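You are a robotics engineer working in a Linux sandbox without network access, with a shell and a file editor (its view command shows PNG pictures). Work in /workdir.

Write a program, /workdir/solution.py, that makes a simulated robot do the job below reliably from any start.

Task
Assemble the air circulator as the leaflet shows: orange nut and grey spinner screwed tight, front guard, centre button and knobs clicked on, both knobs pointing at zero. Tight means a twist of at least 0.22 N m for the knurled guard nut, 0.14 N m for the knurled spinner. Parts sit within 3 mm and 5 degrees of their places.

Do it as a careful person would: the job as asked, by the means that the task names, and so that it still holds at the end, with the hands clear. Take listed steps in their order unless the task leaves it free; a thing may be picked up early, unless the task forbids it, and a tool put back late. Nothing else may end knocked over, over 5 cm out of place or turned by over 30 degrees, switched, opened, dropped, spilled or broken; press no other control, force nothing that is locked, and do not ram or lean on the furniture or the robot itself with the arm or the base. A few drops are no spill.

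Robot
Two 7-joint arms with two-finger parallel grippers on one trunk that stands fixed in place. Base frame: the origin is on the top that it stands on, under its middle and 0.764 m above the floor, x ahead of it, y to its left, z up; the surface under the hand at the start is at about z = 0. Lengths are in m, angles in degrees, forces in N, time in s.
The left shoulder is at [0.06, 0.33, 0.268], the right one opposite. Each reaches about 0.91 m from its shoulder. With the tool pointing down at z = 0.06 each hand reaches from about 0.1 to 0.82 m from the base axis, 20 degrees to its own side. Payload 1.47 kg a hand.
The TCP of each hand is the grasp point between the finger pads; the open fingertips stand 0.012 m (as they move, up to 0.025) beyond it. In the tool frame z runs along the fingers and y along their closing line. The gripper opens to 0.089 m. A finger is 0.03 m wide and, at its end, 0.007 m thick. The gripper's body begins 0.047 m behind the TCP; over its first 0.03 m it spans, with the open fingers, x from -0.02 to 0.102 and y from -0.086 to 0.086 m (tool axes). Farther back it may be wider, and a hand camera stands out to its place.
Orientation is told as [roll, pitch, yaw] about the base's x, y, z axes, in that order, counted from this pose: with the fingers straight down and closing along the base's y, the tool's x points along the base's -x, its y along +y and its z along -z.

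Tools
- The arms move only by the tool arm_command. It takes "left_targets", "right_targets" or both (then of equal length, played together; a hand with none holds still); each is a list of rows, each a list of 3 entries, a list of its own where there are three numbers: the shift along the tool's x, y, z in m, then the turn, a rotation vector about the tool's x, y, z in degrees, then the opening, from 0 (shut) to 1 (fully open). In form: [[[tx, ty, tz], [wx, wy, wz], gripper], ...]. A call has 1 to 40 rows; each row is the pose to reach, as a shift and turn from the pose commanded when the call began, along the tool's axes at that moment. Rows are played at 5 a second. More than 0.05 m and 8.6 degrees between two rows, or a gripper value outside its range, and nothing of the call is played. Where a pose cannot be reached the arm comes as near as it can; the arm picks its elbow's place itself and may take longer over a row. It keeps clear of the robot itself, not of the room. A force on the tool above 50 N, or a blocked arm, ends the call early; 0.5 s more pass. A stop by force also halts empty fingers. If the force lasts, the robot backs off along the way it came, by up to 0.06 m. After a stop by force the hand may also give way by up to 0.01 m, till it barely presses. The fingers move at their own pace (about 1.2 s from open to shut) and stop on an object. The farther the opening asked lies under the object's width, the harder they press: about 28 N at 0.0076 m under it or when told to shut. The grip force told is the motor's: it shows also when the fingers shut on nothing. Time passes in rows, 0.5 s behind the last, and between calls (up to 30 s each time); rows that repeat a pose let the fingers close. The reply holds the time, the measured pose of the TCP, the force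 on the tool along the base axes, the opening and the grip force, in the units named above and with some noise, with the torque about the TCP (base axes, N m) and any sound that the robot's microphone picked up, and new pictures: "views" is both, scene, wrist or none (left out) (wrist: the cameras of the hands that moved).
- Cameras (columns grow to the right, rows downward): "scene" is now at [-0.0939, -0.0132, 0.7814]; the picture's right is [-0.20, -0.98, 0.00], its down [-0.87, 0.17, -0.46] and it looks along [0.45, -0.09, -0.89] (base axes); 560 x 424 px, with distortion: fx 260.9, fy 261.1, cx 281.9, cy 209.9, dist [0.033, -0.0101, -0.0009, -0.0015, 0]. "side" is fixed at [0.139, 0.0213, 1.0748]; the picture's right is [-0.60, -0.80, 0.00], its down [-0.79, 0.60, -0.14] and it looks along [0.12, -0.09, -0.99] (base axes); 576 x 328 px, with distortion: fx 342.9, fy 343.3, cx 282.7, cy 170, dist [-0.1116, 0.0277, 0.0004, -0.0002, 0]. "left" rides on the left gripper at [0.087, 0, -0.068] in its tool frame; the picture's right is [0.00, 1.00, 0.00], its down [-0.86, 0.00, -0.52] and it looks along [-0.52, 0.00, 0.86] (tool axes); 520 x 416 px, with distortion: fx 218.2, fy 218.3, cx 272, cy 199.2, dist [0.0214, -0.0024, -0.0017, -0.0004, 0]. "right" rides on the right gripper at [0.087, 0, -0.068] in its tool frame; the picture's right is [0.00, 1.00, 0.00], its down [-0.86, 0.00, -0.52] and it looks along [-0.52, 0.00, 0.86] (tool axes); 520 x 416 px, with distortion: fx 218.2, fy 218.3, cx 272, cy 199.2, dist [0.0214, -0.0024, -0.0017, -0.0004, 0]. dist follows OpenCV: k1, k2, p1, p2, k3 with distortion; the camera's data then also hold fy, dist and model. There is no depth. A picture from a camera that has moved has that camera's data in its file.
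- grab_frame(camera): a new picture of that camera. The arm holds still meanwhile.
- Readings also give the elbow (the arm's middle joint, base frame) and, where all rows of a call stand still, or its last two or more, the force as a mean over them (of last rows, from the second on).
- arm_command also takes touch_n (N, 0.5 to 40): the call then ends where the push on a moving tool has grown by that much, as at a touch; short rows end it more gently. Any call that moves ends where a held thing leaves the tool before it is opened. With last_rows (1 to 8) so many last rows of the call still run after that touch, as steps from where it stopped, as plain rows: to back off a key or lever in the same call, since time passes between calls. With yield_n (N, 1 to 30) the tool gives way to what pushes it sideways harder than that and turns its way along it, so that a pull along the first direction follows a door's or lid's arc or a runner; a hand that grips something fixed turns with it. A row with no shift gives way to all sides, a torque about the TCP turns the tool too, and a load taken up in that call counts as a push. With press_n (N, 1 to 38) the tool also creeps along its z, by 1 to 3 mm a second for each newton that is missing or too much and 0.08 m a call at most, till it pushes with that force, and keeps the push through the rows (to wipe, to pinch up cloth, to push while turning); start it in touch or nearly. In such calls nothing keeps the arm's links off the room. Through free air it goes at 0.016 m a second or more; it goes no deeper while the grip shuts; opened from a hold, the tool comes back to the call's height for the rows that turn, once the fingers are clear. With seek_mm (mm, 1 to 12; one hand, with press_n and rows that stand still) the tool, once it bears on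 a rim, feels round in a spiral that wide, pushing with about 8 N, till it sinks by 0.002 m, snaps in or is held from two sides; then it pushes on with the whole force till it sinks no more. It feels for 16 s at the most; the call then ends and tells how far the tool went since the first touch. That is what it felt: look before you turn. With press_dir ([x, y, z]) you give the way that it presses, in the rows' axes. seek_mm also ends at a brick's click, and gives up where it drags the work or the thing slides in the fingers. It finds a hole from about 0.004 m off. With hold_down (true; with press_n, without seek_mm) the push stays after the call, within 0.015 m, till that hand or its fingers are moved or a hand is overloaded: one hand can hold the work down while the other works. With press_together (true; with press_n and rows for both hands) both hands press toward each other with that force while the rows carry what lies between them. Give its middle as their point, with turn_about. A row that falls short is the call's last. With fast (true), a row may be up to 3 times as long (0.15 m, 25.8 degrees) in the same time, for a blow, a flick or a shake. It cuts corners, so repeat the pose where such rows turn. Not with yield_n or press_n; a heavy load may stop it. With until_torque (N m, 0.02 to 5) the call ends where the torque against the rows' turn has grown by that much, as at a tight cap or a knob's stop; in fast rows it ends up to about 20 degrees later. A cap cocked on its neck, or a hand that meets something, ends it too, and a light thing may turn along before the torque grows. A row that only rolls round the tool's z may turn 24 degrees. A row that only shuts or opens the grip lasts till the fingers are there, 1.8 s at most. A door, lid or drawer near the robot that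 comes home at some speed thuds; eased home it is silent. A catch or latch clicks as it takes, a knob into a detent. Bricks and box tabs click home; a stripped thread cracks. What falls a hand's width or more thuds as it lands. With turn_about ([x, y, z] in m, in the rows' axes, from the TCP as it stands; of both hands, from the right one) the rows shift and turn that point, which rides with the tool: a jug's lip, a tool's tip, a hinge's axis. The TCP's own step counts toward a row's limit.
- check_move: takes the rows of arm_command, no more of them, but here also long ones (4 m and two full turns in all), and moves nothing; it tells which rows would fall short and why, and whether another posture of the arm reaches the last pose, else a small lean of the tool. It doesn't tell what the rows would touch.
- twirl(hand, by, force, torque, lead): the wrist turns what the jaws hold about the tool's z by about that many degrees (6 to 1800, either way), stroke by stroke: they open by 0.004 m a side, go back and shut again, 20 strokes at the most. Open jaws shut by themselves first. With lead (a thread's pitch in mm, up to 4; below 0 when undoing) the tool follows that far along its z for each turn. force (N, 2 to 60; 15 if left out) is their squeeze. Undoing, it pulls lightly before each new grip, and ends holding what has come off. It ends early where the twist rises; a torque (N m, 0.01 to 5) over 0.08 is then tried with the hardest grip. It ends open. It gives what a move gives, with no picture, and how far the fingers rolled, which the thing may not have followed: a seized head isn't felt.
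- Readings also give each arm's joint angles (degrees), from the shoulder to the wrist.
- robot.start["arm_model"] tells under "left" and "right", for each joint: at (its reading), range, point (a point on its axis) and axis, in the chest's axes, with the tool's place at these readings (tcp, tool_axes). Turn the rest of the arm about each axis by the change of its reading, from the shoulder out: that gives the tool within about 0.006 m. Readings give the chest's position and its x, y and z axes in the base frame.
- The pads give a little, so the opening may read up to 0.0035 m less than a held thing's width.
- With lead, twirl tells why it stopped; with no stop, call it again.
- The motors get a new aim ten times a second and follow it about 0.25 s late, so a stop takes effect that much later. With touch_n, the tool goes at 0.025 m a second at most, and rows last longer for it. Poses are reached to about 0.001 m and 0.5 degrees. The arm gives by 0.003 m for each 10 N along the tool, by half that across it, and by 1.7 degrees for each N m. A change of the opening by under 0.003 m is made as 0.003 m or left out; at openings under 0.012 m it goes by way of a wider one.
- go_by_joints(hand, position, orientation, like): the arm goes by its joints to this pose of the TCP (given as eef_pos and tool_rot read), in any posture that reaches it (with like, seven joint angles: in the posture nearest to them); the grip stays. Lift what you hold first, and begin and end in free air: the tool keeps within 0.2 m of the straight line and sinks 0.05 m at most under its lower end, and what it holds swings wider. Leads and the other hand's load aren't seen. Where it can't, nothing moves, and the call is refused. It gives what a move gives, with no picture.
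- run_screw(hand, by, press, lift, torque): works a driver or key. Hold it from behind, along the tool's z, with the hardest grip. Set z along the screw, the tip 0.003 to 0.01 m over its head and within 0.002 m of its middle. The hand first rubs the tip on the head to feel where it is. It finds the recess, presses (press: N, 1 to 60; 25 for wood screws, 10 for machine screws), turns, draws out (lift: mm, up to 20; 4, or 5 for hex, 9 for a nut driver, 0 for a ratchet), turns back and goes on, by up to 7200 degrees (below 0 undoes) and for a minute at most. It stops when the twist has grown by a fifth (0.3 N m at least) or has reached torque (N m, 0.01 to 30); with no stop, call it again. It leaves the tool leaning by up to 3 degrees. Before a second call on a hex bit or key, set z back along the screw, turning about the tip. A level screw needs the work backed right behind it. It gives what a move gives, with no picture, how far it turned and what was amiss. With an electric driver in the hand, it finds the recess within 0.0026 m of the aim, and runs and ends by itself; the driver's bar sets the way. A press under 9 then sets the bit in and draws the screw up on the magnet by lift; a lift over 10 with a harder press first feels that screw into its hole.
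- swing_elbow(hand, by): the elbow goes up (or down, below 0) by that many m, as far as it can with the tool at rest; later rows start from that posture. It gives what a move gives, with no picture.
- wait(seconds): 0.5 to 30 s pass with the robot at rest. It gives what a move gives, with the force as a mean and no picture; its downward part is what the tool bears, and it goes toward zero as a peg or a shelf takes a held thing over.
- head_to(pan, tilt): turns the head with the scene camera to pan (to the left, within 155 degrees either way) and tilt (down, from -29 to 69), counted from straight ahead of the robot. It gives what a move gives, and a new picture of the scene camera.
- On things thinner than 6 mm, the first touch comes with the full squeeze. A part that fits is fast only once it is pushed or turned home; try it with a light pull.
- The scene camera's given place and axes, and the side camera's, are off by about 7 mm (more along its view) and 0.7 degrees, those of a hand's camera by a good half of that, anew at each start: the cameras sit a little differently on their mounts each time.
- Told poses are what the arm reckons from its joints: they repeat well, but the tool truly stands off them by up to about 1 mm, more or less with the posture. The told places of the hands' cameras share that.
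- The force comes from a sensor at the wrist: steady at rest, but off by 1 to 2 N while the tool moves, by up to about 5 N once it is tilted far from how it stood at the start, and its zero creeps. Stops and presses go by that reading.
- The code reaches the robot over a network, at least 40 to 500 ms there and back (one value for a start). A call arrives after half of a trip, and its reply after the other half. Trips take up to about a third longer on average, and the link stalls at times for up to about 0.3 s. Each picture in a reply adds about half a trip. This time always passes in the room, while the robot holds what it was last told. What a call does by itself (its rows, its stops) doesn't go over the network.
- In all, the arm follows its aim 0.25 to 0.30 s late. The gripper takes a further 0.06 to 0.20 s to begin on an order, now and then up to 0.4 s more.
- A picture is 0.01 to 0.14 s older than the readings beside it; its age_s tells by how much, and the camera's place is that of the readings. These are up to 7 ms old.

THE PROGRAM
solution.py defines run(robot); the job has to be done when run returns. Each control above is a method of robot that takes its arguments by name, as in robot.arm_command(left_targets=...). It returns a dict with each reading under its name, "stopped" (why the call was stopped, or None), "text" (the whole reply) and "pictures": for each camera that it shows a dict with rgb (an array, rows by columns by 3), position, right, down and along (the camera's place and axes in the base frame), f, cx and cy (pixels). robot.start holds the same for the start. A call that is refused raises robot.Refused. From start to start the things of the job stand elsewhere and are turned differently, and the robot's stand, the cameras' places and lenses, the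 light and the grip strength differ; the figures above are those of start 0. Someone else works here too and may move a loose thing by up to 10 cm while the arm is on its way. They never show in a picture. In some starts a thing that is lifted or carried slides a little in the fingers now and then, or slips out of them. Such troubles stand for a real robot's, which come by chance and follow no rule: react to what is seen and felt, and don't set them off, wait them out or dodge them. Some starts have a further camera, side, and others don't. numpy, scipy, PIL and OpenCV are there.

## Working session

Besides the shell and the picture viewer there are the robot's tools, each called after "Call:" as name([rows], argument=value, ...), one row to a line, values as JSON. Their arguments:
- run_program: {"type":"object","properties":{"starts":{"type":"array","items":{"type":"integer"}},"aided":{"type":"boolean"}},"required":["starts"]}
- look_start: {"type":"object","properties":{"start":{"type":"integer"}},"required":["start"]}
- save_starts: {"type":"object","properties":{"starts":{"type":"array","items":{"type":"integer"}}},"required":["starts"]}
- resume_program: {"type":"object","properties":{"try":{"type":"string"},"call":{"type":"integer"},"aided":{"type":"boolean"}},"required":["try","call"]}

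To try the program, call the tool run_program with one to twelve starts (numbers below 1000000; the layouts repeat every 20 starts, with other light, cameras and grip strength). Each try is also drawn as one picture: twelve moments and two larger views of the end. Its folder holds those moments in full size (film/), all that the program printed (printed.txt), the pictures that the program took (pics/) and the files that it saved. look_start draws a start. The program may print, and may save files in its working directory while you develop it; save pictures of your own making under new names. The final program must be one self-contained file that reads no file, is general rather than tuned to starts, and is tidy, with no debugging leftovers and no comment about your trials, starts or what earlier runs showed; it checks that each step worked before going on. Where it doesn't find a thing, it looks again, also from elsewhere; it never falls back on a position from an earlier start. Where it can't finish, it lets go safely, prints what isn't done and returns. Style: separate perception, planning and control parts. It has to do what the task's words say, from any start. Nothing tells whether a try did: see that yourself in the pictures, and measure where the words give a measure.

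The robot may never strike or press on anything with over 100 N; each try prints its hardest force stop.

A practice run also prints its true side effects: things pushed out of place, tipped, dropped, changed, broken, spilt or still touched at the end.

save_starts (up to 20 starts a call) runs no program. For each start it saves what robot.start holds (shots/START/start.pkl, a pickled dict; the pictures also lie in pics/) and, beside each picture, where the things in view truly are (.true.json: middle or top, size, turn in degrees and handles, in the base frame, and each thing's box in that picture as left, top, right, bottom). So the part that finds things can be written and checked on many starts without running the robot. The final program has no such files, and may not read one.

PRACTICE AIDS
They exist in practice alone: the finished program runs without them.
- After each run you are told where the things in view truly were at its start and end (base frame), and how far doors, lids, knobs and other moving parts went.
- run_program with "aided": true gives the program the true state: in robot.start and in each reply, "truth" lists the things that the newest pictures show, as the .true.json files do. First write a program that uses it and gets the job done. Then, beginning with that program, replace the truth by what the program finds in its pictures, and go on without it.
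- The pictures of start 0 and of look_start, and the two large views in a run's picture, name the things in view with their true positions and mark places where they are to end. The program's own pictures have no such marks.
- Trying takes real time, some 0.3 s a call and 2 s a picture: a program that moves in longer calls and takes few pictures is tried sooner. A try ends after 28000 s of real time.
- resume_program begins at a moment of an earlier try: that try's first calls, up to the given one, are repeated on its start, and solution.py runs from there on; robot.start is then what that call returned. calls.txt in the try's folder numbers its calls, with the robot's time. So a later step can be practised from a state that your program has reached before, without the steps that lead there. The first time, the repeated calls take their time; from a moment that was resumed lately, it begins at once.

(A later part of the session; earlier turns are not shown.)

```bash
cd /workdir && cat src/60_job.py; cat dev/hooks.py
```

```text
# ---------------------------------------------------------------------------------------------
# The job
# ---------------------------------------------------------------------------------------------

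class Moved(Trouble):
    """A part is not where the plan had it, but its new place is known."""
    patience = 20


class Stuck(Trouble):
    """A part cannot be got back."""
    patience = 1


class Assembly:
    """Takes the parts from the board and fastens them on the stand, in the leaflet's order."""

    # Where a part is tried on its place, as distances and angles from the hand's heading.
    TRIALS = [(0.0, 0)] + [(0.002, angle) for angle in (0, 180, 60, 240, 120, 300)] + [
        (0.004, angle) for angle in (0, 180, 36, 216, 144, 324, 72, 252, 108, 288)]

    def __init__(self, robot):
        self.place = Workplace(robot)
        self.scene, self.planner = self.place.scene, self.place.planner
        self.faults = []

    def run(self):
        """Works through the items; after a mishap it finds out how things stand and goes on from there."""
        self.place.prepare()
        troubles, shaken = Counter(), False
        while loose := self.scene.loose():
            try:
                if shaken:
                    self.free(self.place.working)
                    shaken = False
                self.advance(loose)
            except Trouble as trouble:
                print(f"Mishap: {trouble}.")
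                troubles.update([str(trouble), type(trouble)])
                if troubles[str(trouble)] > trouble.patience or troubles[Knock] > 2:
                    return
                if not isinstance(trouble, Moved):
                    shaken = True
                    self.doubt()

    def doubt(self):
        """Notes that the item in work may no longer be where it was, unless the hand still holds it."""
        hand, item = self.place.working, self.scene.held
        if item is not None and not item.mounted and hand.grip is None:
            item.place, item.lost = hand.dropped_at or item.place, True
            hand.dropped_at = None

    def advance(self, loose):
        """Takes the next step: gets back an item that went astray, or else mounts the one that is due."""
        for item in loose:
            if item.lost or item.astray:
                self.retrieve(item)
                return
        if loose[0].part is REAR_GUARD:
            for later in loose[1:]:
                self.make_handy(later)
        self.mount(loose[0])

    def retrieve(self, item):
        """Finds an item, and brings it to the board or turns it a quarter toward upright if it needs that."""
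        rotor, option = self.scene.item(ROTOR), None
        self.scene.held = item
        if item.lost:
            self.place.find(item)
        if item.astray and not item.lost:
            option = self.planner.relocation(item)
        if option is not None:
            self.relocate(item, *option[1:])
            item.lost, item.astray = True, False
        elif item.lost or item.astray:
            if item.part is not SPINNER or not rotor.mounted:
                raise Stuck(f"the {item.part.name} " + ("is nowhere to be seen" if item.lost else "is out of reach"))
            print("Taking the rotor off again to get at the spinner.")
            rotor.place, rotor.astray, rotor.mounted = Place(self.scene.target(rotor, ROTOR.seat)), True, False
            item.lost = True

    def withdraw(self):
        """Sets down what is held, and takes the hands away."""
        with suppress(Trouble):
            self.free(self.place.working)
        for hand in self.place.hands:
            with suppress(Trouble):
                self.place.park(hand)

    def free(self, hand):
        """Leaves the hand empty and in free air, whatever it was doing."""
        hand.ease()
        if hand.grip is not None:
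            item = self.scene.held
            self.put_down(hand, item, *self.planner.setting_down(hand.arm, hand.grip, item))
            item.lost = item.astray
            return
        if not hand.opening:
            hand.open(hand.gap + 0.012)
        if abs(hand.pose.lean) > 10.0 and hand.position[2] < 0.15:
            hand.move(hand.pose.backed(0.06))

    def make_handy(self, item):
        """Moves an item that lies awkwardly to a better spot; returns the plan to mount it."""
        for _ in range(3):
            plan = self.planner.mounting(item)
            if plan is not None and (plan.cost < 2.5 or self.scene.on_socket(item)):
                break
            option = self.planner.relocation(item)
            if option is None or plan is not None and option[0] > plan.cost - 0.7:
                break
            self.relocate(item, *option[1:])
        return plan

    def relocate(self, item, plan, spot):
        hand = self.grasp(item, plan)
        if self.lift(hand, item):
            self.put_down(hand, item, spot, plan.put_heading)

    def grasp(self, item, plan):
        """Brings a hand to an item, follows it by eye where it lies in plain view, and closes on it; returns that hand."""
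        hand, part, planned = self.place.use(plan.arm), item.part, item.place
        self.scene.held = item
        hand.open(plan.opening)
        self.place.travel(hand, plan.grip.pose_on(planned, plan.pick_heading).backed(0.10))
        for looks in range(0 if item.astray or self.scene.on_socket(item) and part is not KNOB else 6):
            before, item.place = item.place, self.place.locate(hand, item)
            if (level_distance(item.place.position, planned.position) > 0.008
                    or abs(wrap(item.place.yaw - planned.yaw)) > 12.0):
                raise Moved(f"the {part.name} has moved")
            if looks and level_distance(item.place.position, before.position) < 0.0015:
                break
            hand.move(plan.grip.pose_on(item.place, plan.pick_heading).backed(0.035))
        self.close_on(hand, item, plan.grip, plan.pick_heading)
        return hand

    def close_on(self, hand, item, grip, heading):
        part, pose = item.part, grip.pose_on(item.place, heading)
        hand.move(pose.backed(0.035))
        if hand.feel(pose, pose.axes[:, 2], step=0.004):
            if hand.miss(pose) > (0.007 if item.astray else 0.002):
                raise Trouble(f"the fingers came down on something at the {part.name}")
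            hand.move(hand.pose.backed(0.001), within=0.0007)
        hand.shut()
        if not max(0.001, part.width - 0.004) < hand.gap < part.width + (0.007 if item.astray else 0.004):
            raise Trouble(f"the fingers did not close on the {part.name}")
        hand.grip = grip if item.astray else grip.taken(hand.pose, item.place)

    def lift(self, hand, item):
        """Takes the grasped item up; lets it go instead where a light pull shows that it is fast on the stand."""
        part, start = item.part, hand.pose
        if self.scene.on_socket(item) and hand.feel(start.shifted(0.006 * UP), UP):
            hand.move(start, within=0.001)
            self.let_go(hand, part)
            return False
        foot = item.place.position
        on_shaft = foot[2] > 0.06 and level_distance(foot, self.scene.stand.position) < part.radius + 0.01
        free = self.scene.target(item, part.meets)[2] if on_shaft or self.scene.on_socket(item) else 0.0
        hand.move(start.shifted((max(free - foot[2], 0.0) + 0.012) * UP))
        hand.move(self.planner.way_out(hand.pose, *self.place.outfit(hand)))
        return True

    def let_go(self, hand, part):
        hand.ease()
        hand.open(part.width + 0.016)
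        hand.move(hand.pose.shifted(0.04 * UP), step=0.015)

    def put_down(self, hand, item, spot, heading):
        pose = hand.grip.pose(spot, heading)
        self.place.travel(hand, pose.shifted(0.015 * UP))
        hand.feel(pose.shifted(-0.005 * UP))
        place = hand.grip.place(hand.pose)
        item.place = replace(place, position=at_height(place.position, spot[2]))
        self.let_go(hand, item.part)

    def mount(self, item):
        part, plan = item.part, self.make_handy(item)
        self.scene.held = item
        if plan is None:
            raise Trouble(f"no hand can bring the {part.name} to the stand")
        hand = self.place.use(plan.arm)
        self.place.travel(hand, plan.grip.pose(self.scene.target(item, max(part.meets + 0.04, 0.16)), plan.put_heading))
        self.place.inspect_stand(hand)
        self.grasp(item, plan)
        if self.lift(hand, item):
            heading = self.scene.stand.yaw - hand.grip.turn if part is KNOB else plan.put_heading
            self.place.travel(hand, hand.grip.pose(self.scene.target(item, part.meets + 0.014), heading))
            if part not in (KNOB, REAR_GUARD, FRONT_GUARD):
                self.place.inspect_stand(hand)
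            self.put_on(hand, item, heading)
            if part.click_top:
                self.click(hand, item, plan.grip)
            elif part.lies_loose:
                self.let_go(hand, part)
        if part.lead:
            self.screw(hand, item)
        if part is KNOB and abs(self.pointer_error(hand, item)) > 5.0:
            self.faults.append("a knob is fast but does not point at zero")
        hand.move(hand.pose.at(max(hand.position[2], 0.2)))
        if part.lies_loose and not self.place.shows_seated(hand.look(), item):
            raise Trouble(f"the {part.name} is not on its place")
        item.mounted = True
        with suppress(Trouble):
            self.place.inspect_stand(hand)

    def put_on(self, hand, item, heading):
        """Lowers the held part till it rests on its place, feeling round for the way in.

        It may have slid in the fingers, so a first touch beside the way in tells the height to get below.
        """
        part = item.part
        deepest = hand.grip.pose(self.scene.target(item, part.rests - 0.009), heading)

        def touch(distance, angle):
            goal = deepest.shifted(distance * unit(heading + angle))
            hand.move(goal.at(hand.position[2] - 0.005))
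            if not hand.feel(goal):
                raise Trouble(f"the {part.name} met nothing where its place should be")
            return hand.position[2]

        hand.sounds, item.turns = "", 0.0
        rim = touch(0.0055, 90.0)
        for trial in self.TRIALS:
            hand.move(hand.pose.at(max(hand.position[2], rim) + 0.010))
            rim = max(rim, touch(*trial))
            hand.settle(3.0 if part.rim_grip else 7.0)
            if hand.position[2] < min(rim - 0.004, deepest.position[2] + 0.02):
                return
            hand.ease()
        raise Trouble(f"the {part.name} does not go onto its place")

    def click(self, hand, item, grip):
        """Pushes a part home: first in the grip, then from above with the shut fingers."""
        part = item.part
        clicked = hand.press_till_click(np.arange(10.0, part.grip_push + 1.0, 7.0))
        self.let_go(hand, part)
        if clicked:
            return
        if part is KNOB:
            self.aim(hand, item, grip)
        push = self.planner.push(hand.arm, item, hand.pose.heading)
        if push is None:
            raise Trouble(f"the fingers cannot get at the {part.name} to push it")
        hand.shut()
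        self.place.travel(hand, push.shifted(0.010 * UP))
        hand.bear_on(push)
        clicked = hand.press_till_click((17.0, 24.0, 31.0, 38.0), beyond=3)
        hand.move(hand.pose.shifted(0.03 * UP))
        if not clicked:
            raise Trouble(f"the {part.name} did not click")

    def pointer_error(self, hand, item):
        """Looks at the knob under the hand; tells how far it would have to turn to point at zero."""
        hand.move(hand.pose.at(0.17))
        item.place = self.place.locate(hand, item)
        self.place.inspect_stand(hand)
        return wrap(self.scene.stand.yaw - item.place.yaw)

    def aim(self, hand, item, grip):
        """Turns a knob that sits loose on its pin to zero; once it has clicked, it turns no more."""
        item.place, pose = Place(self.scene.target(item, KNOB.rests)), hand.pose
        for _ in range(6):
            error = self.pointer_error(hand, item)
            if not self.scene.on_socket(item) or abs(error) > 25.0:
                break
            if abs(error) < 2.2:
                return
            self.place.travel(hand, pose)
            self.close_on(hand, item, grip, pose.heading)
            hand.move(hand.grip.pose(hand.grip.place(hand.pose).position, hand.pose.heading + error), within=0.0007)
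            self.let_go(hand, KNOB)
        raise Trouble("the knob does not sit on its pin pointing at zero")

    def screw(self, hand, item):
        """Runs a nut down its thread and tightens it; one that binds on the way is undone."""
        part, tight = item.part, False
        needed = 1000.0 * (part.rests - part.seat) / part.lead
        level = Grip.nominal(part, 0.0, 0.0).pose(self.scene.target(item, part.seat + 0.0025), 0.0).position[2]
        hand.ease()
        hand.open(part.width + 0.012)
        for _ in range(int(needed) + 7):
            hand.move(Pose(at_height(hand.position, level), hand.pose.heading), within=0.001)
            turns, stiff = hand.twirl(1.0, part.lead, 0.07)
            item.turns += turns
            tight = stiff and self.tighten(hand, item)
            if tight:
                break
        if item.turns < needed - 2.5:
            hand.twirl(-item.turns - 2.0, -part.lead, part.twist)
            hand.open(part.width + 0.016)
            item.turns = 0.0
            raise Trouble(f"the {part.name} binds on its thread")
        hand.move(hand.pose.shifted(0.04 * UP), step=0.015)
        if not tight:
            raise Trouble(f"the {part.name} does not get tight")

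    def tighten(self, hand, item):
        """Turns a nut on in small steps, with a push that keeps the stand still; tells whether it got tight.

        It is tight at the full twist, or where it bears most of that again and again.
        """
        part, shares, tight = item.part, [], False
        hand.move(Pose(hand.position, hand.arm.azimuth(hand.position) + 30.0))
        zero = hand.twist()
        hand.shut()
        hand.press(6.0)
        while not tight and len(shares) < 40:
            hand.play([(np.zeros(3), np.array([0.0, 0.0, 2.0]))] * 2)
            item.turns += 2.0 / 360.0
            shares.append((hand.twist() - zero) / part.twist)
            tight = shares[-1] > 1.0 or sum(share > 0.8 for share in shares) > 6
        hand.ease()
        hand.open(part.width + 0.016)
        return tight


def run(robot):
    assembly = Assembly(robot)
    try:
        assembly.run()
    except Trouble as trouble:
        print(f"Stopped: {trouble}.")
    assembly.withdraw()
    undone = assembly.faults + [f"the {item.part.name} is not mounted" for item in assembly.scene.loose()]
    print(f"Not done: {'; '.join(undone)}." if undone else "The air circulator is assembled.")


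# ---- development hooks ----
import pickle, sys, time, traceback, os
INJECT = {'knob': 0.5, 'rear guard': 0.3, 'guard nut': 0.4, 'rotor': 0.5, 'spinner': 0.7, 'front guard': 0.6, 'centre button': 0.8}; Stuck.patience = 0
np.set_printoptions(precision=4, suppress=True, linewidth=220)
_LOG = open('log.txt', 'w'); _N = [0, 0]; _CUR = {}
def log(*a): print(*a, file=_LOG, flush=True)
_print = print
def print(*a, **k):
    _print(*a, **k)
    if 'file' not in k: log('>>>', *a)
_NAMES = set(dir(Assembly)) | {'find', 'look_round', 'shows_seated', 'calibrate', 'inspect_stand', 'locate', 'board_view', 'park', 'travel', 'feel', 'press', 'ease', 'bear_on'}
_NAMES -= {'run', 'advance'}
def _where():
    f = sys._getframe(2); names = []; it = None
    while f:
        n = f.f_code.co_name
        if n in _NAMES: names.append(n)
        if it is None and hasattr(f.f_locals.get('item'), 'part'): it = f.f_locals['item']
        f = f.f_back
    return (it.part.name.split()[0] if it else '-'), '.'.join(names[::-1][-3:])
_call = Hand.call
def call(self, tool, may_stop=False, **kw):
    w = _where(); _N[0] += 1
    try: return _call(self, tool, may_stop, **kw)
    except Refusal as e:
        log('   REFUSED', tool, e); raise
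    finally:
        r = self.reading; rows = kw.get(self.side + '_targets')
        extra = [l[:110] for l in r['text'].split('\n') if not l.startswith(('clock', 'left_', 'right_', 'chest', 'head pan', 'left joints', 'right joints', 'taken', 'truth', 'stops so far'))]
        p = self.pose
        log(f"{r['clock']:6.1f} {self.side[0]} {w[0]}:{w[1]} {tool[:6]}{len(rows) if rows else ''}", kw.get('press_n', ''), p.position, f"h{p.heading:.1f} l{p.lean:.1f} F{self.read('contact_force').round(1)} Mz{self.read('moment')[2]} g{self.gap} q3 {self.read('joint angles')[2]:.0f}", *extra)
Hand.call = call
class _Spy:
    def __init__(s, robot): s.r = robot; s.last = None; s.n = 0
    def __getattr__(s, k):
        f = getattr(s.r, k)
        if k in ('start', 'Refused'): return f
        def g(**kw):
            s.n += 1; r = f(**kw)
            if k == 'grab_frame': s.last = r
            return r
        return g
_look = Hand.look
def look(self):
    v = _look(self); w = _where(); _N[1] += 1
    d = dict(v.picture); d.update(hand=self.side, tcp=self.position, axes=self.axes, gap=self.gap, truth=self.robot.last.get('truth'), mount=self.mount.copy(),
                                  grip=None if self.grip is None else (self.grip.part.name, self.grip.lean, self.grip.foot, self.grip.turn), wood=v.wood)
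    d['state'] = _state()
    name = f'{_N[1]:03d}_{w[0]}_{w[1].split(".")[-1]}.pkl'; pickle.dump(d, open(name, 'wb')); v.truth = d['truth']; _CUR['view'] = v
    for t in v.truth or []: _CUR.setdefault('truth', {})[t['name']] = t
    t = ''
    if self.grip is not None and d['truth']:
        T = _truth(self.grip.part, self.grip.place(self.pose).position)
        if T: t = f'held est-true {(self.grip.place(self.pose).position - T[0].position) * 1e3} tilt {T[1]} yaw {wrap(self.grip.place(self.pose).yaw - T[0].yaw):.1f}'
    log('       look', name, t); return v
Hand.look = look
def _pl(p): return None if p is None else (p.position, p.yaw, p.tip.as_quat(), p.quality)
def _state():
    job = _JOB[0]; sc = job.scene
    return dict(stand=_pl(sc.stand), board=sc.board and (_pl(sc.board.place), sc.board.half), start={k: v for k, v in _JOB[1].items() if k != 'pictures'},
                held=None if sc.held is None else sc.items.index(sc.held), working=job.place.hands.index(job.place.working),
                items=[(_pl(i.place), i.lost, i.astray, i.turns, i.mounted) for i in sc.items],
                hands=[(h.mount.copy(), h.wood, h.opening) for h in job.place.hands])
def _unpl(p): return None if p is None else Place(p[0], p[1], Rotation.from_quat(p[2]), p[3])
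def _restore(sc, st):
    sc.stand = _unpl(st['stand']); sc.board = Area(_unpl(st['board'][0]), st['board'][1]); sc.held = None if st['held'] is None else sc.items[st['held']]
    for i, s in zip(sc.items, st['items']): i.place = _unpl(s[0]); i.lost, i.astray, i.turns, i.mounted = s[1:]
_KEY = {'stand': 'motor', 'knob': 'knob', 'rear guard': 'rear fan', 'guard nut': 'nut', 'rotor': 'rotor', 'spinner': 'spinner', 'front guard': 'front fan', 'centre button': 'button'}
def _truth(part, near):
    out = []
    for t in _CUR['view'].truth or []:
        if _KEY[part.name] in t['name']:
            y = t['yaw'] + 90; c = np.array(t['centre'])
            if part.name == 'stand': c = c + 0.038 * unit(y)
            if part.name == 'rotor': c = c + about_z(y) @ [0.0031, 0.0037, 0]
            out.append((Place(at_height(c, t['foot_top_z'][0]), y), t['tilt'], np.array(t['centre'])))
    return min(out, key=lambda p: level_distance(p[0].position, near), default=None)
def _report(tag, part, p):
    if p is None: return log('       ', tag, 'NONE')
    T = _truth(part, p.position)
    log('       ', tag, p.position, f'yaw {p.yaw:.1f} q{p.quality:.2f}', f'err {((p.position - T[0].position) * 1e3).round(1)} {wrap(p.yaw - T[0].yaw):.1f} tilt {T[1]}' if T else '')
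def _stray(tag, part, p):
    c = p.to_base(part.height / 2 * UP); T = _truth(part, c)
    log('       ', tag, part.name, c, f'tilt {p.tilt:.0f} toward {bearing(p.axes[:, 2]):.0f} q{p.quality:.2f}', f'err {((c - T[2]) * 1e3).round(1)} true tilt {T[1]}' if T else 'not in view')
def _wrap(cls, name, after):
    f = getattr(cls, name)
    def g(self, *a, **k):
        r = f(self, *a, **k); after(self, r, *a); return r
    g.__name__ = name; setattr(cls, name, g)
_examine = examine
def examine(views, part, *a):
    p = _examine(views, part, *a); _stray('EXAMINE', part, p); return p
_wrap(Workplace, 'locate', lambda s, r, hand, item, *a: _report('locate', item.part, r))
_wrap(Workplace, 'inspect_stand', lambda s, r, *a: _report('stand', STAND, s.scene.stand))
_wrap(Workplace, 'find', lambda s, r, item, *a: _stray(f'FOUND lost {item.lost} astray {item.astray}', item.part, item.place))
_wrap(Workplace, 'shows_seated', lambda s, r, *a: log('        seated', r))
_wrap(Workplace, 'calibrate', lambda s, r, hand: (_report('calibrated', STAND, s.scene.stand), log('        mount', hand.mount, r)))
_wrap(Workplace, 'identify', lambda s, r, *a: log('        items', [(i.part.name[:5], None if i.place is None else (i.place.position[:2].round(3).tolist(), round(i.place.quality, 2))) for i in s.scene.loose()]))
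def _plan(p): return None if p is None else f'{p.arm.side} lean {p.grip.lean} swing {p.grip.swing} tilt {p.grip.tilt} open {p.opening:.3f} pick {p.pick_heading:.0f} put {p.put_heading:.0f} cost {p.cost:.1f}'
_wrap(Assembly, 'make_handy', lambda s, r, item: log('        PLAN', item.part.name, _plan(r)))
_wrap(Planner, 'relocation', lambda s, r, item: log('        RELOC', item.part.name, r and (round(r[0], 1), _plan(r[1]), r[2])))
_put_on = Assembly.put_on
def put_on(self, hand, item, heading):
    if item.part in (KNOB, FRONT_GUARD): hand.look()
    return _put_on(self, hand, item, heading)
Assembly.put_on = put_on
_wrap(Assembly, 'close_on', lambda s, r, hand, *a: hand.look())
_advance = Assembly.advance
def advance(self, loose):
    n = self.place.robot.n; pickle.dump(_state(), open(f'state_{n}.pkl', 'wb')); log('        STATE', n)
    return _advance(self, loose)
Assembly.advance = advance
_travel = Workplace.travel
def travel(self, hand, goal):
    name = hand.grip and hand.grip.part.name
    if INJECT.get(name, 0) > 0 and sys._getframe(1).f_code.co_name == 'mount':
        rng = _JOB[2]; chance = INJECT[name]; INJECT[name] -= 1
        if rng.uniform() < chance:
            poses = [hand.pose] + hand.arm.path(hand.pose, goal); ends = self.planner.low_way(poses, *self.outfit(hand))
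            p = poses[min(int(rng.uniform(0.2, 1.15) * len(poses)), len(poses) - 1)]
            p = p.at(self.planner.transit_height([p], *self.outfit(hand), 0.0) + rng.uniform(0, 0.04))
            p = replace(p, lean=float(np.clip(p.lean + rng.uniform(-15, 15), -26, 26))).shifted(0.015 * UP)
            _travel(self, hand, p); log('        INJECT', name)
            grip = hand.grip; hand.open(grip.part.width + 0.01); hand.shut(); hand.dropped_at = grip.place(hand.pose)
            raise Slip(f'the {name} was dropped on purpose')
    return _travel(self, hand, goal)
Workplace.travel = travel
_JOB = []
_init = Assembly.__init__
def init(self, robot):
    if 'arm_model' in robot.start:
        _JOB.extend([self, robot.start, np.random.default_rng(int(abs(robot.start['left_eef_pos'][0]) * 1e4) + int(robot.start['pictures']['scene']['rgb'].sum()))]); return _init(self, robot)
    st = pickle.load(open('/workdir/dev/state.pkl', 'rb')); now = robot.start; robot.start = st['start']
    _JOB.extend([self, st['start'], np.random.default_rng(int(time.time()))]); _init(self, robot); _restore(self.scene, st)
    self.place.working = self.place.hands[st['working']]; self.place.prepare = lambda: None
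    for h, s in zip(self.place.hands, st['hands']): h.mount, h.wood, h.opening = s; h.reading = now
    robot.n = st['n']
Assembly.__init__ = init
_run = run
def run(robot):
    t0 = time.process_time(); t1 = time.time()
    try: _run(_Spy(robot))
    except Exception: log(traceback.format_exc()); raise
    finally: _print('cpu %.0f real %.0f calls %d looks %d' % (time.process_time() - t0, time.time() - t1, *_N))
```

```bash
cd /workdir && cat dev/t_ex.py dev/cases.py; cat dev/v4.py; ls; ls tries | tail -30
```

```text
exec(open('dev/cases.py').read())
import multiprocessing as mp
exec(sys.argv[3] if len(sys.argv)>3 else '')
def scene_at(v):
    st=v.d['state']; u=lambda p:None if p is None else Place(p[0],p[1],Rotation.from_quat(p[2]),p[3]); sc=Scene(); sc.stand=u(st['stand']); sc.board=Area(u(st['board'][0]),st['board'][1])
    for i,s in zip(sc.items,st['items']): i.place=u(s[0]); i.lost,i.astray,i.turns,i.mounted=s[1:]
    return sc,sc.items[st['held']]
def one(c):
    vs=[ld(f) for f in c['close']]; sc,it=scene_at(vs[0]); part=c['part']; p=it.middle
    r=[examine(vs,part,p,sc.ground(p)),examine(vs,part,p)]
    s=f"{c['name']:13s} {part.name[:7]:7s} {'ok ' if c['ok'] else 'NEG'} t{c['tilt']:3d} z{c['centre'][2]*1e3:4.0f}"
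    for pl in r: s+=f" | t{pl.tilt:4.0f} b{bearing(pl.axes[:,2]):5.0f} q{pl.quality:.2f} e{np.linalg.norm(pl.to_base(part.height/2*UP)-c['centre'])*1e3:5.1f}"
    return s
if __name__=='__main__':
    cs=[c for c in distinct(cases(sys.argv[1])) if re.search(sys.argv[2],c['part'].name)]; cs.sort(key=lambda c:(c['part'].name,c['ok'],c['tilt']))
    with mp.Pool(2) as pool: print('\n'.join(pool.map(one,cs)))
exec(open('dev/lib.py').read())
import re
P={p.name:p for p in ALL}
def ld(f):
    d=pickle.load(open(f,'rb')); v=View(d,d['mount'],d['wood']); v.d=d; v.f=f
    for b in finger_blocks(d['gap']): v.hide(d['tcp']+block_points(b)@d['axes'].T)
    return v
def cases(pattern):
    """each FOUND: part, close view files, first view files, true centre, true tilt"""
    out=[]
    for d in sorted(glob.glob('runs/'+pattern)):
        looks=[]
        for n,l in enumerate(open(d+'/log.txt')):
            m=re.search(r'look (\d+_\S+\.pkl)',l)
            if m and ('look_round' in m[1] or 'board_view' in m[1]): looks.append(d+'/'+m[1])
            if 'STATE' in l: looks=[]
            m=re.search(r'FOUND lost (\w+) astray \w+ ([a-z ]+) \[(.*?)\] .*err \[(.*?)\] true tilt (\d+)',l)
            if m and len(looks)>=3:
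                c=np.array(m[3].split(),float); e=np.array(m[4].split(),float)/1e3
                out.append(dict(name=f"{d[5:8]}/{d.split('start')[1]}:{n+1}",part=P[m[2]],close=looks[-3:],first=looks[:3],centre=c-e,tilt=int(m[5]),ok=m[1]=='False' and np.linalg.norm(e)<0.02))
    return out
def crop(v,c,half,size=150):
    px=v.project(c); h=half/v.pixel_size(c); k=size/(2*h)
    return cv2.warpAffine(np.ascontiguousarray(v.picture['rgb'][:,:,::-1]),np.array([[k,0,size/2-k*px[0]],[0,k,size/2-k*px[1]]]),(size,size),flags=cv2.INTER_CUBIC)
def distinct(cs):
    out=[]
    for c in cs:
        if not any(o['name'].split(':')[0]==c['name'].split(':')[0] and o['part'] is c['part'] and np.linalg.norm(o['centre']-c['centre'])<0.002 and abs(o['tilt']-c['tilt'])<5 for o in out): out.append(c)
    return out
exec(open('dev/cases.py').read())
cs=[c for c in distinct(cases(sys.argv[1])) if c['ok'] and sys.argv[2] in c['part'].name]; cs.sort(key=lambda c:c['tilt']); ims=[]
if len(sys.argv)>3: cs=[cs[int(k)] for k in np.linspace(0,len(cs)-1,int(sys.argv[3]))]
for c in cs:
    for k,f in enumerate(c['close']):
        im=crop(ld(f),c['centre'],c['part'].radius*1.6,170)
        if k==0: cv2.putText(im,f"{c['name']} t{c['tilt']}",(2,12),0,0.42,(0,255,255),1)
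        ims.append(im)
print(len(cs)); tile(ims,9,'v/a.png')
__pycache__
ctl0.py
data
data_cal.pkl
dev
e1.py
e2.py
final.py
fl.sh
geo.py
kin.py
lg.sh
lib0.py
mk.sh
mont.py
pics
runs
shots
solution.py
src
src_049
start0
t1.py
tl.sh
truth.py
vls: cannot access 'tries': No such file or directory
```

```bash
cd /workdir && cat dev/lib.py | head -30; python dev/v4.py '051_*' knob; time OMP_NUM_THREADS=1 python dev/t_ex.py '051_*' '.'
```

```text
import pickle,glob,sys,time,json,os
for _f in sorted(glob.glob('/workdir/src/*.py')): exec(compile(open(_f).read(),_f,'exec'))
sys.path.insert(0,'/workdir/dev'); from crop import grid as tile
np.set_printoptions(precision=2,suppress=True,linewidth=200)
def load(f,mount=np.zeros(6)):
    d=pickle.load(open(f,'rb')); v=View(d,mount); v.d=d
    if d.get('hand'):
        for b in finger_blocks(d['gap']): v.hide(d['tcp']+block_points(b)@d['axes'].T)
    return v
KEY={'stand':'motor','knob':'knob','rear guard':'rear fan','guard nut':'nut','rotor':'rotor','spinner':'spinner','front guard':'front fan','centre button':'button'}
def truths(v,part):
    out=[]
    for t in v.d['truth']:
        if KEY[part.name] in t['name']:
            y=t['yaw']+90; c=np.array(t['centre'])
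            if part.name=='stand': c=c+0.038*unit(y)
            if part.name=='rotor': c=c+about_z(y)@[0.0031,0.0037,0]
            out.append(Place(at_height(c,t['foot_top_z'][0]),y))
    return sorted(out,key=lambda p:np.linalg.norm(p.position-v.d['tcp']))
def show(v,outs,place,scale=3,pad=12,size=380):
    im=cv2.resize(np.ascontiguousarray((v.picture['rgb']*(0.5+0.5*v.clear[...,None])).astype(np.uint8)[:,:,::-1]),None,fx=scale,fy=scale,interpolation=cv2.INTER_CUBIC); allp=[]
    for o in outs:
        _,px,_=contour(v,o,place); allp.append(px); e=trace(v,o,place,1.5)
        for u in (px+.5)*scale-.5: cv2.circle(im,tuple(np.round(u).astype(int)),2,(0,0,255),-1)
        for u in (e[1]+.5)*scale-.5: cv2.circle(im,tuple(np.round(u).astype(int)),2,(0,255,0),-1)
    a=np.vstack(allp); c=(a.max(0)+a.min(0))/2*scale; h=((a.max(0)-a.min(0)).max()/2+pad)*scale
    s=size/(2*h); return cv2.warpAffine(im,np.array([[s,0,size/2-s*c[0]],[0,s,size/2-s*c[1]]]),(size,size))
ALL=(STAND,KNOB,REAR_GUARD,NUT,ROTOR,SPINNER,FRONT_GUARD,BUTTON)
def scene_from(d):
    sc=Scene(); sc.stand=Place(*d['scene']['stand'])
17
051/142:878   centre  ok  t  0 z  17 | t   0 b    0 q0.90 e  1.5 | t   2 b -111 q0.90 e  1.4
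051/147:769   centre  ok  t  0 z 182 | t 180 b    0 q0.34 e138.1 | t   7 b  -38 q0.94 e  2.2
051/147:893   centre  ok  t  0 z  17 | t   0 b    0 q0.82 e  0.5 | t   1 b  149 q0.83 e  0.6
051/147:1049  centre  ok  t  0 z  17 | t   0 b    0 q0.84 e  1.0 | t   1 b  104 q0.85 e  1.3
051/147:1205  centre  ok  t  0 z  17 | t   0 b    0 q0.84 e  1.0 | t   4 b  -10 q0.84 e  0.8
051/147:1512  centre  ok  t  0 z  17 | t   0 b    0 q0.83 e  0.7 | t   4 b -139 q0.83 e  1.0
051/147:1805  centre  ok  t  0 z  17 | t   0 b    0 q0.82 e  0.6 | t   4 b  -14 q0.84 e  0.6
051/147:1982  centre  ok  t  0 z  17 | t   0 b    0 q0.86 e  1.3 | t   8 b -169 q0.87 e  0.8
051/147:2221  centre  ok  t  0 z  17 | t   0 b    0 q0.82 e  0.8 | t   4 b  147 q0.83 e  1.0
051/147:2295  centre  ok  t  0 z  17 | t   0 b    0 q0.82 e  0.6 | t   3 b  -87 q0.84 e  1.0
051/142:936   centre  ok  t 82 z  27 | t  86 b  175 q0.81 e  2.2 | t  80 b  175 q0.86 e  2.2
051/147:1123  centre  ok  t 82 z  27 | t  86 b  166 q0.84 e  1.2 | t  83 b  167 q0.86 e  2.0
051/147:1355  centre  ok  t 82 z  27 | t  86 b  167 q0.83 e  1.2 | t  82 b  166 q0.87 e  1.7
051/147:1732  centre  ok  t 82 z  27 | t  86 b  -12 q0.78 e  1.1 | t  86 b   -9 q0.80 e  2.3
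051/147:1938  centre  ok  t 82 z  27 | t  86 b   -9 q0.83 e  1.6 | t  84 b  -11 q0.86 e  2.7
051/147:2144  centre  ok  t 82 z  27 | t  86 b   -9 q0.78 e  1.2 | t  84 b   -8 q0.80 e  1.5
051/147:815   centre  ok  t 90 z  28 | t  86 b  -13 q0.78 e  0.8 | t  93 b  -11 q0.81 e  2.2
051/147:969   centre  ok  t 90 z  28 | t  86 b  161 q0.76 e  0.9 | t  96 b  167 q0.77 e  1.3
051/147:1586  centre  ok  t180 z  17 | t 180 b    0 q0.91 e  0.6 | t 179 b  -60 q0.91 e  0.3
051/147:1661  centre  ok  t180 z  17 | t 180 b    0 q0.91 e  1.0 | t 179 b -170 q0.91 e  0.9
051/147:1878  centre  ok  t180 z  17 | t 180 b    0 q0.90 e  0.7 | t 176 b -148 q0.90 e  0.4
051/147:2040  centre  ok  t180 z  17 | t 180 b    0 q0.89 e  1.1 | t 177 b  105 q0.89 e  0.7
051/142:774   front g ok  t  0 z  38 | t   0 b    0 q0.70 e  0.4 | t   1 b   92 q0.70 e  0.7
051/147:664   front g ok  t  0 z  38 | t   0 b    0 q0.71 e  0.7 | t   1 b  130 q0.72 e  0.4
051/142:470   guard n ok  t  0 z 115 | t  86 b -175 q0.48 e 53.2 | t 179 b  -90 q0.83 e  1.6
051/145:434   guard n ok  t  0 z  15 | t   0 b    0 q0.91 e  1.0 | t   1 b -114 q0.91 e  1.0
051/146:417   guard n ok  t  0 z 108 | t  86 b  -77 q0.53 e 48.0 | t 177 b  131 q0.86 e  1.5
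051/146:483   guard n ok  t  0 z 108 | t  86 b  172 q0.58 e 45.4 | t   4 b   50 q0.82 e  1.6
051/146:550   guard n ok  t  0 z 108 | t  86 b  171 q0.53 e 46.3 | t 177 b  -26 q0.85 e  1.6
051/146:613   guard n ok  t  0 z  15 | t   0 b    0 q0.89 e  1.8 | t   2 b  -65 q0.90 e  1.9
051/147:355   guard n ok  t  0 z  15 | t 180 b    0 q0.93 e  0.6 | t 179 b  157 q0.93 e  0.7
051/148:452   guard n ok  t  0 z 115 | t  86 b  147 q0.48 e 52.7 | t   0 b   53 q0.85 e  2.1
051/149:530   guard n ok  t  0 z  15 | t   0 b    0 q0.76 e  1.3 | t 177 b   85 q0.76 e  1.5
051/151:414   guard n ok  t  0 z 115 | t  86 b  156 q0.45 e 52.6 | t   1 b  -51 q0.83 e  1.8
051/145:377   guard n ok  t 20 z 116 | t  86 b  -62 q0.59 e 53.9 | t  19 b  119 q0.90 e  1.9
051/143:144   knob    NEG t 84 z  22 | t  86 b  -17 q0.54 e100.9 | t  78 b    1 q0.64 e106.1
051/140:142   knob    ok  t  0 z  44 | t  86 b  -54 q0.47 e 24.4 | t  73 b -112 q0.76 e  4.7
051/140:190   knob    ok  t  0 z  18 | t  86 b    5 q0.71 e  4.8 | t  74 b  147 q0.77 e  5.7
051/142:158   knob    ok  t  0 z  18 | t  86 b  102 q0.75 e  5.8 | t  54 b   90 q0.79 e  4.5
051/144:216   knob    ok  t  0 z  18 | t   0 b    0 q0.73 e  0.5 | t  42 b  -75 q0.80 e  5.2
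051/150:183   knob    ok  t 84 z  22 | t  86 b  -40 q0.77 e  1.2 | t  86 b  -40 q0.81 e  3.1
051/150:234   knob    ok  t 84 z  22 | t  86 b   73 q0.75 e  1.5 | t  88 b   69 q0.81 e  3.4
051/150:278   knob    ok  t 84 z  22 | t  86 b   73 q0.74 e  2.0 | t  85 b   75 q0.81 e  4.0
051/150:323   knob    ok  t 84 z  22 | t  86 b   62 q0.71 e  1.9 | t  79 b   61 q0.80 e  4.4
051/150:366   knob    ok  t 84 z  22 | t  86 b   87 q0.75 e  2.0 | t  83 b   88 q0.82 e  4.0
051/150:426   knob    ok  t 84 z  22 | t  86 b  120 q0.71 e  1.4 | t  82 b  121 q0.78 e  3.3
051/144:376   knob    ok  t 90 z  22 | t  86 b   27 q0.67 e  1.4 | t  94 b   24 q0.69 e  3.2
051/144:434   knob    ok  t 90 z  22 | t  86 b  175 q0.74 e  1.5 | t 103 b  -13 q0.77 e  4.4
051/150:137   knob    ok  t 90 z  22 | t  86 b   95 q0.66 e  1.8 | t  84 b   94 q0.74 e  3.6
051/141:141   knob    ok  t161 z  21 | t 180 b    0 q0.65 e  5.1 | t 166 b  159 q0.91 e  2.8
051/141:233   knob    ok  t180 z  18 | t 180 b    0 q0.80 e  1.3 | t 164 b   -0 q0.82 e  2.4
051/144:160   knob    ok  t180 z  18 | t 180 b    0 q0.81 e  2.0 | t 169 b -137 q0.84 e  2.8
051/150:499   knob    ok  t180 z  18 | t 180 b    0 q0.86 e  1.5 | t 171 b -166 q0.88 e  1.9
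051/148:336   rear gu ok  t  0 z  32 | t   0 b    0 q0.93 e  1.5 | t   1 b  117 q0.96 e  2.3
051/149:419   rear gu ok  t  0 z  32 | t   0 b    0 q0.91 e  0.7 | t   1 b   70 q0.93 e  1.4
051/149:372   rear gu ok  t 11 z  46 | t   0 b    0 q0.48 e 14.6 | t  12 b   80 q0.95 e  2.2
051/140:693   rotor   ok  t  0 z  22 | t   0 b    0 q0.68 e  4.4 | t   0 b -141 q0.69 e  5.1
051/148:626   rotor   ok  t  0 z  22 | t   0 b    0 q0.70 e  5.3 | t   2 b   88 q0.71 e  5.2
051/148:582   rotor   ok  t  7 z 158 | t 180 b    0 q0.29 e108.6 | t   6 b   52 q0.68 e  5.0
051/140:636   rotor   ok  t 20 z 136 | t 180 b    0 q0.25 e 86.3 | t  19 b  -81 q0.66 e  3.5
051/142:577   rotor   ok  t180 z  22 | t   0 b    0 q0.64 e  4.5 | t   1 b   93 q0.65 e  4.6
051/148:816   rotor   ok  t180 z  22 | t   0 b    0 q0.68 e  4.8 | t   2 b  112 q0.70 e  5.5
051/151:788   spinner NEG t  0 z  19 | t  86 b  -75 q0.37 e180.4 | t   9 b -117 q0.52 e178.0
051/140:1072  spinner ok  t  0 z  19 | t   0 b    0 q0.65 e  0.7 | t  39 b -171 q0.77 e  3.7
051/140:1250  spinner ok  t  0 z  19 | t   0 b    0 q0.63 e  1.9 | t  36 b -170 q0.73 e  3.2
051/140:1348  spinner ok  t  0 z  19 | t   0 b    0 q0.66 e  0.6 | t  40 b  152 q0.76 e  3.7
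051/140:1409  spinner ok  t  0 z  19 | t   0 b    0 q0.63 e  1.8 | t  39 b  155 q0.74 e  2.8
051/149:731   spinner ok  t  0 z 155 | t  86 b  119 q0.23 e134.2 | t   6 b -151 q0.79 e  0.9
051/149:850   spinner ok  t  0 z  19 | t   0 b    0 q0.62 e  1.0 | t  36 b   33 q0.73 e  4.0
051/149:1009  spinner ok  t  0 z  19 | t   0 b    0 q0.62 e  1.0 | t  38 b   33 q0.74 e  4.1
051/149:1128  spinner ok  t  0 z  19 | t   0 b    0 q0.61 e  1.0 | t  36 b  134 q0.73 e  3.6
051/149:1252  spinner ok  t  0 z  19 | t   0 b    0 q0.66 e  1.8 | t  31 b  142 q0.75 e  3.1
051/149:1387  spinner ok  t  0 z  19 | t   0 b    0 q0.55 e  1.3 | t  36 b  127 q0.64 e  2.9
051/149:1450  spinner ok  t  0 z  19 | t   0 b    0 q0.62 e  0.8 | t  40 b  119 q0.74 e  4.0
051/151:671   spinner ok  t  0 z  19 | t   0 b    0 q0.62 e  1.4 | t  45 b  112 q0.73 e  2.7
051/151:738   spinner ok  t  0 z  19 | t   0 b    0 q0.61 e  2.0 | t  40 b  110 q0.73 e  1.4
051/145:690   spinner ok  t 69 z 128 | t  86 b  -47 q0.38 e 80.9 | t  64 b -128 q0.76 e  3.1
051/140:870   spinner ok  t 85 z  24 | t  86 b   11 q0.59 e  1.7 | t  83 b    8 q0.64 e  2.4
051/140:981   spinner ok  t 85 z  24 | t  86 b  -16 q0.67 e  0.8 | t  89 b  -17 q0.72 e  2.6
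051/140:1027  spinner ok  t 85 z  24 | t  86 b  -10 q0.70 e  0.6 | t  89 b  -14 q0.73 e  1.7
051/151:568   spinner ok  t 85 z  24 | t  86 b   -6 q0.68 e  1.1 | t 101 b    1 q0.71 e  2.0
051/151:626   spinner ok  t 85 z  24 | t  86 b   51 q0.66 e  1.0 | t  80 b   61 q0.69 e  1.2
051/140:806   spinner ok  t147 z 136 | t  86 b   41 q0.46 e114.6 | t 147 b   99 q0.86 e  0.8
051/140:935   spinner ok  t180 z  19 | t 180 b    0 q0.75 e  1.3 | t 174 b  103 q0.76 e  1.8
051/148:758   spinner ok  t180 z 112 | t  86 b   57 q0.42 e 59.9 | t 173 b  -30 q0.89 e  1.9
051/148:925   spinner ok  t180 z 112 | t  86 b   43 q0.56 e 62.4 | t 173 b  -22 q0.90 e  2.0
real	0m40.247s
user	1m12.966s
sys	0m3.307s
```

View /workdir/v/a.png

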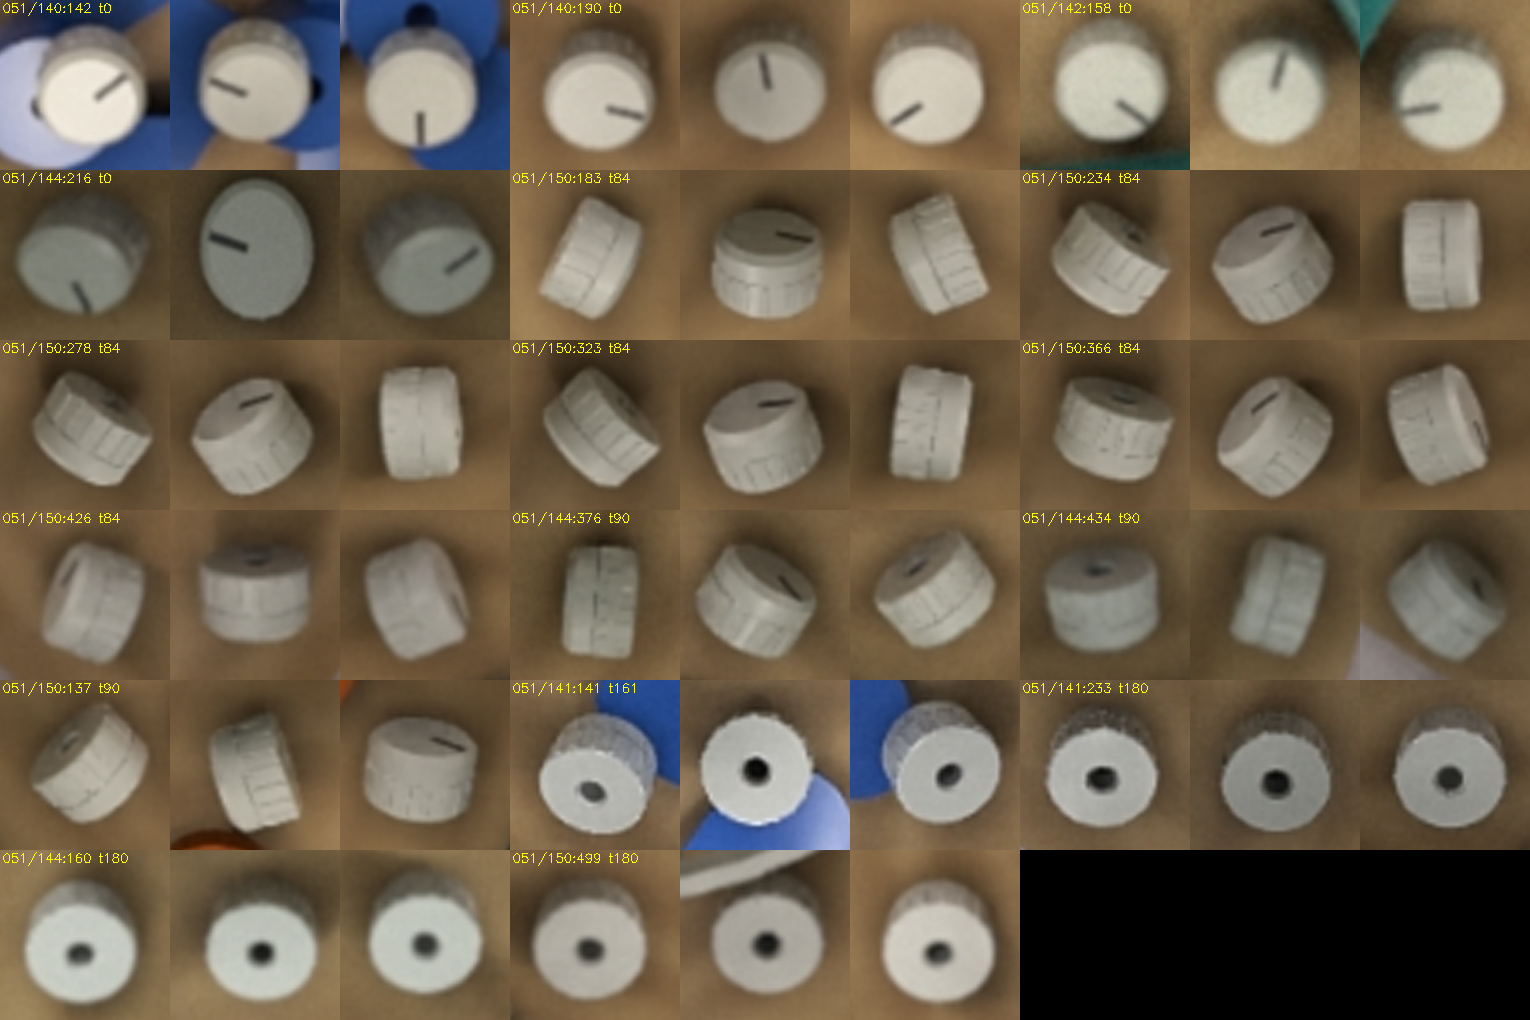

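```bash
cd /workdir && for w in 1.0 2.0; do OMP_NUM_THREADS=1 python dev/t_ex.py '051_*' 'knob' "object.__setattr__(KNOB,'looks',replace(KNOB.looks,edges=KNOB.looks.edges+(Edge('white',((0.0128,0.0165),),1,'rim',$w),Edge('white',((0.0134,0.0),),-1,'rim',$w))))"; echo; done
```

```text
051/143:144   knob    NEG t 84 z  22 | t  86 b    6 q0.51 e104.8 | t  80 b    1 q0.62 e105.9
051/140:142   knob    ok  t  0 z  44 | t  86 b  -54 q0.51 e 24.5 | t   5 b  -68 q0.78 e  1.9
051/140:190   knob    ok  t  0 z  18 | t   0 b    0 q0.80 e  1.9 | t   1 b  -82 q0.80 e  1.8
051/142:158   knob    ok  t  0 z  18 | t   0 b    0 q0.80 e  1.6 | t   3 b  135 q0.81 e  1.3
051/144:216   knob    ok  t  0 z  18 | t   0 b    0 q0.79 e  0.7 | t   8 b  112 q0.80 e  1.7
051/150:183   knob    ok  t 84 z  22 | t  86 b  -40 q0.65 e  1.2 | t  82 b  -39 q0.71 e  3.2
051/150:234   knob    ok  t 84 z  22 | t  86 b   76 q0.69 e  1.5 | t  21 b   67 q0.66 e  2.7
051/150:278   knob    ok  t 84 z  22 | t  86 b   74 q0.69 e  2.0 | t  20 b   63 q0.67 e  3.0
051/150:323   knob    ok  t 84 z  22 | t  86 b   61 q0.65 e  1.9 | t  78 b   62 q0.71 e  4.7
051/150:366   knob    ok  t 84 z  22 | t  86 b   87 q0.69 e  2.0 | t  16 b   91 q0.71 e  2.9
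051/150:426   knob    ok  t 84 z  22 | t  86 b  120 q0.64 e  1.3 | t  81 b  123 q0.69 e  3.6
051/144:376   knob    ok  t 90 z  22 | t  86 b   27 q0.56 e  1.4 | t  29 b   54 q0.56 e  3.6
051/144:434   knob    ok  t 90 z  22 | t  86 b  170 q0.65 e  1.1 | t  24 b  140 q0.61 e  1.6
051/150:137   knob    ok  t 90 z  22 | t  86 b   89 q0.58 e  1.8 | t  24 b  126 q0.65 e  1.8
051/141:141   knob    ok  t161 z  21 | t 180 b    0 q0.66 e  5.0 | t 164 b  170 q0.93 e  2.6
051/141:233   knob    ok  t180 z  18 | t 180 b    0 q0.87 e  1.2 | t 180 b -176 q0.87 e  1.8
051/144:160   knob    ok  t180 z  18 | t 180 b    0 q0.87 e  1.9 | t 179 b -144 q0.88 e  2.0
051/150:499   knob    ok  t180 z  18 | t 180 b    0 q0.90 e  1.5 | t 178 b -161 q0.91 e  1.5

051/143:144   knob    NEG t 84 z  22 | t  86 b    6 q0.50 e104.8 | t  80 b    0 q0.61 e105.9
051/140:142   knob    ok  t  0 z  44 | t  86 b  -54 q0.54 e 24.6 | t   5 b -108 q0.81 e  1.7
051/140:190   knob    ok  t  0 z  18 | t   0 b    0 q0.84 e  1.9 | t   4 b -135 q0.84 e  1.7
051/142:158   knob    ok  t  0 z  18 | t   0 b    0 q0.84 e  1.6 | t   5 b  137 q0.84 e  1.6
051/144:216   knob    ok  t  0 z  18 | t   0 b    0 q0.82 e  0.8 | t   8 b  112 q0.83 e  1.9
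051/150:183   knob    ok  t 84 z  22 | t  86 b  -40 q0.58 e  1.3 | t  29 b  -51 q0.62 e  4.7
051/150:234   knob    ok  t 84 z  22 | t  86 b   76 q0.65 e  1.7 | t  21 b   66 q0.68 e  2.9
051/150:278   knob    ok  t 84 z  22 | t  86 b   75 q0.66 e  2.1 | t  20 b   64 q0.68 e  3.0
051/150:323   knob    ok  t 84 z  22 | t  86 b   52 q0.64 e  2.1 | t  23 b   67 q0.63 e  3.9
051/150:366   knob    ok  t 84 z  22 | t  86 b   88 q0.67 e  2.0 | t  19 b   88 q0.73 e  3.2
051/150:426   knob    ok  t 84 z  22 | t  86 b  121 q0.59 e  1.4 | t  18 b  135 q0.66 e  3.3
051/144:376   knob    ok  t 90 z  22 | t  86 b   27 q0.49 e  1.5 | t  29 b   55 q0.58 e  3.5
051/144:434   knob    ok  t 90 z  22 | t  86 b  175 q0.58 e  1.0 | t  18 b  156 q0.62 e  1.4
051/150:137   knob    ok  t 90 z  22 | t  86 b   89 q0.53 e  1.7 | t  25 b  114 q0.68 e  2.3
051/141:141   knob    ok  t161 z  21 | t 180 b    0 q0.66 e  5.0 | t 165 b  174 q0.94 e  2.5
051/141:233   knob    ok  t180 z  18 | t 180 b    0 q0.90 e  1.2 | t 180 b  148 q0.90 e  1.7
051/144:160   knob    ok  t180 z  18 | t 180 b    0 q0.90 e  1.9 | t 179 b -119 q0.90 e  2.1
051/150:499   knob    ok  t180 z  18 | t 180 b    0 q0.92 e  1.5 | t 178 b -152 q0.92 e  1.4
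```

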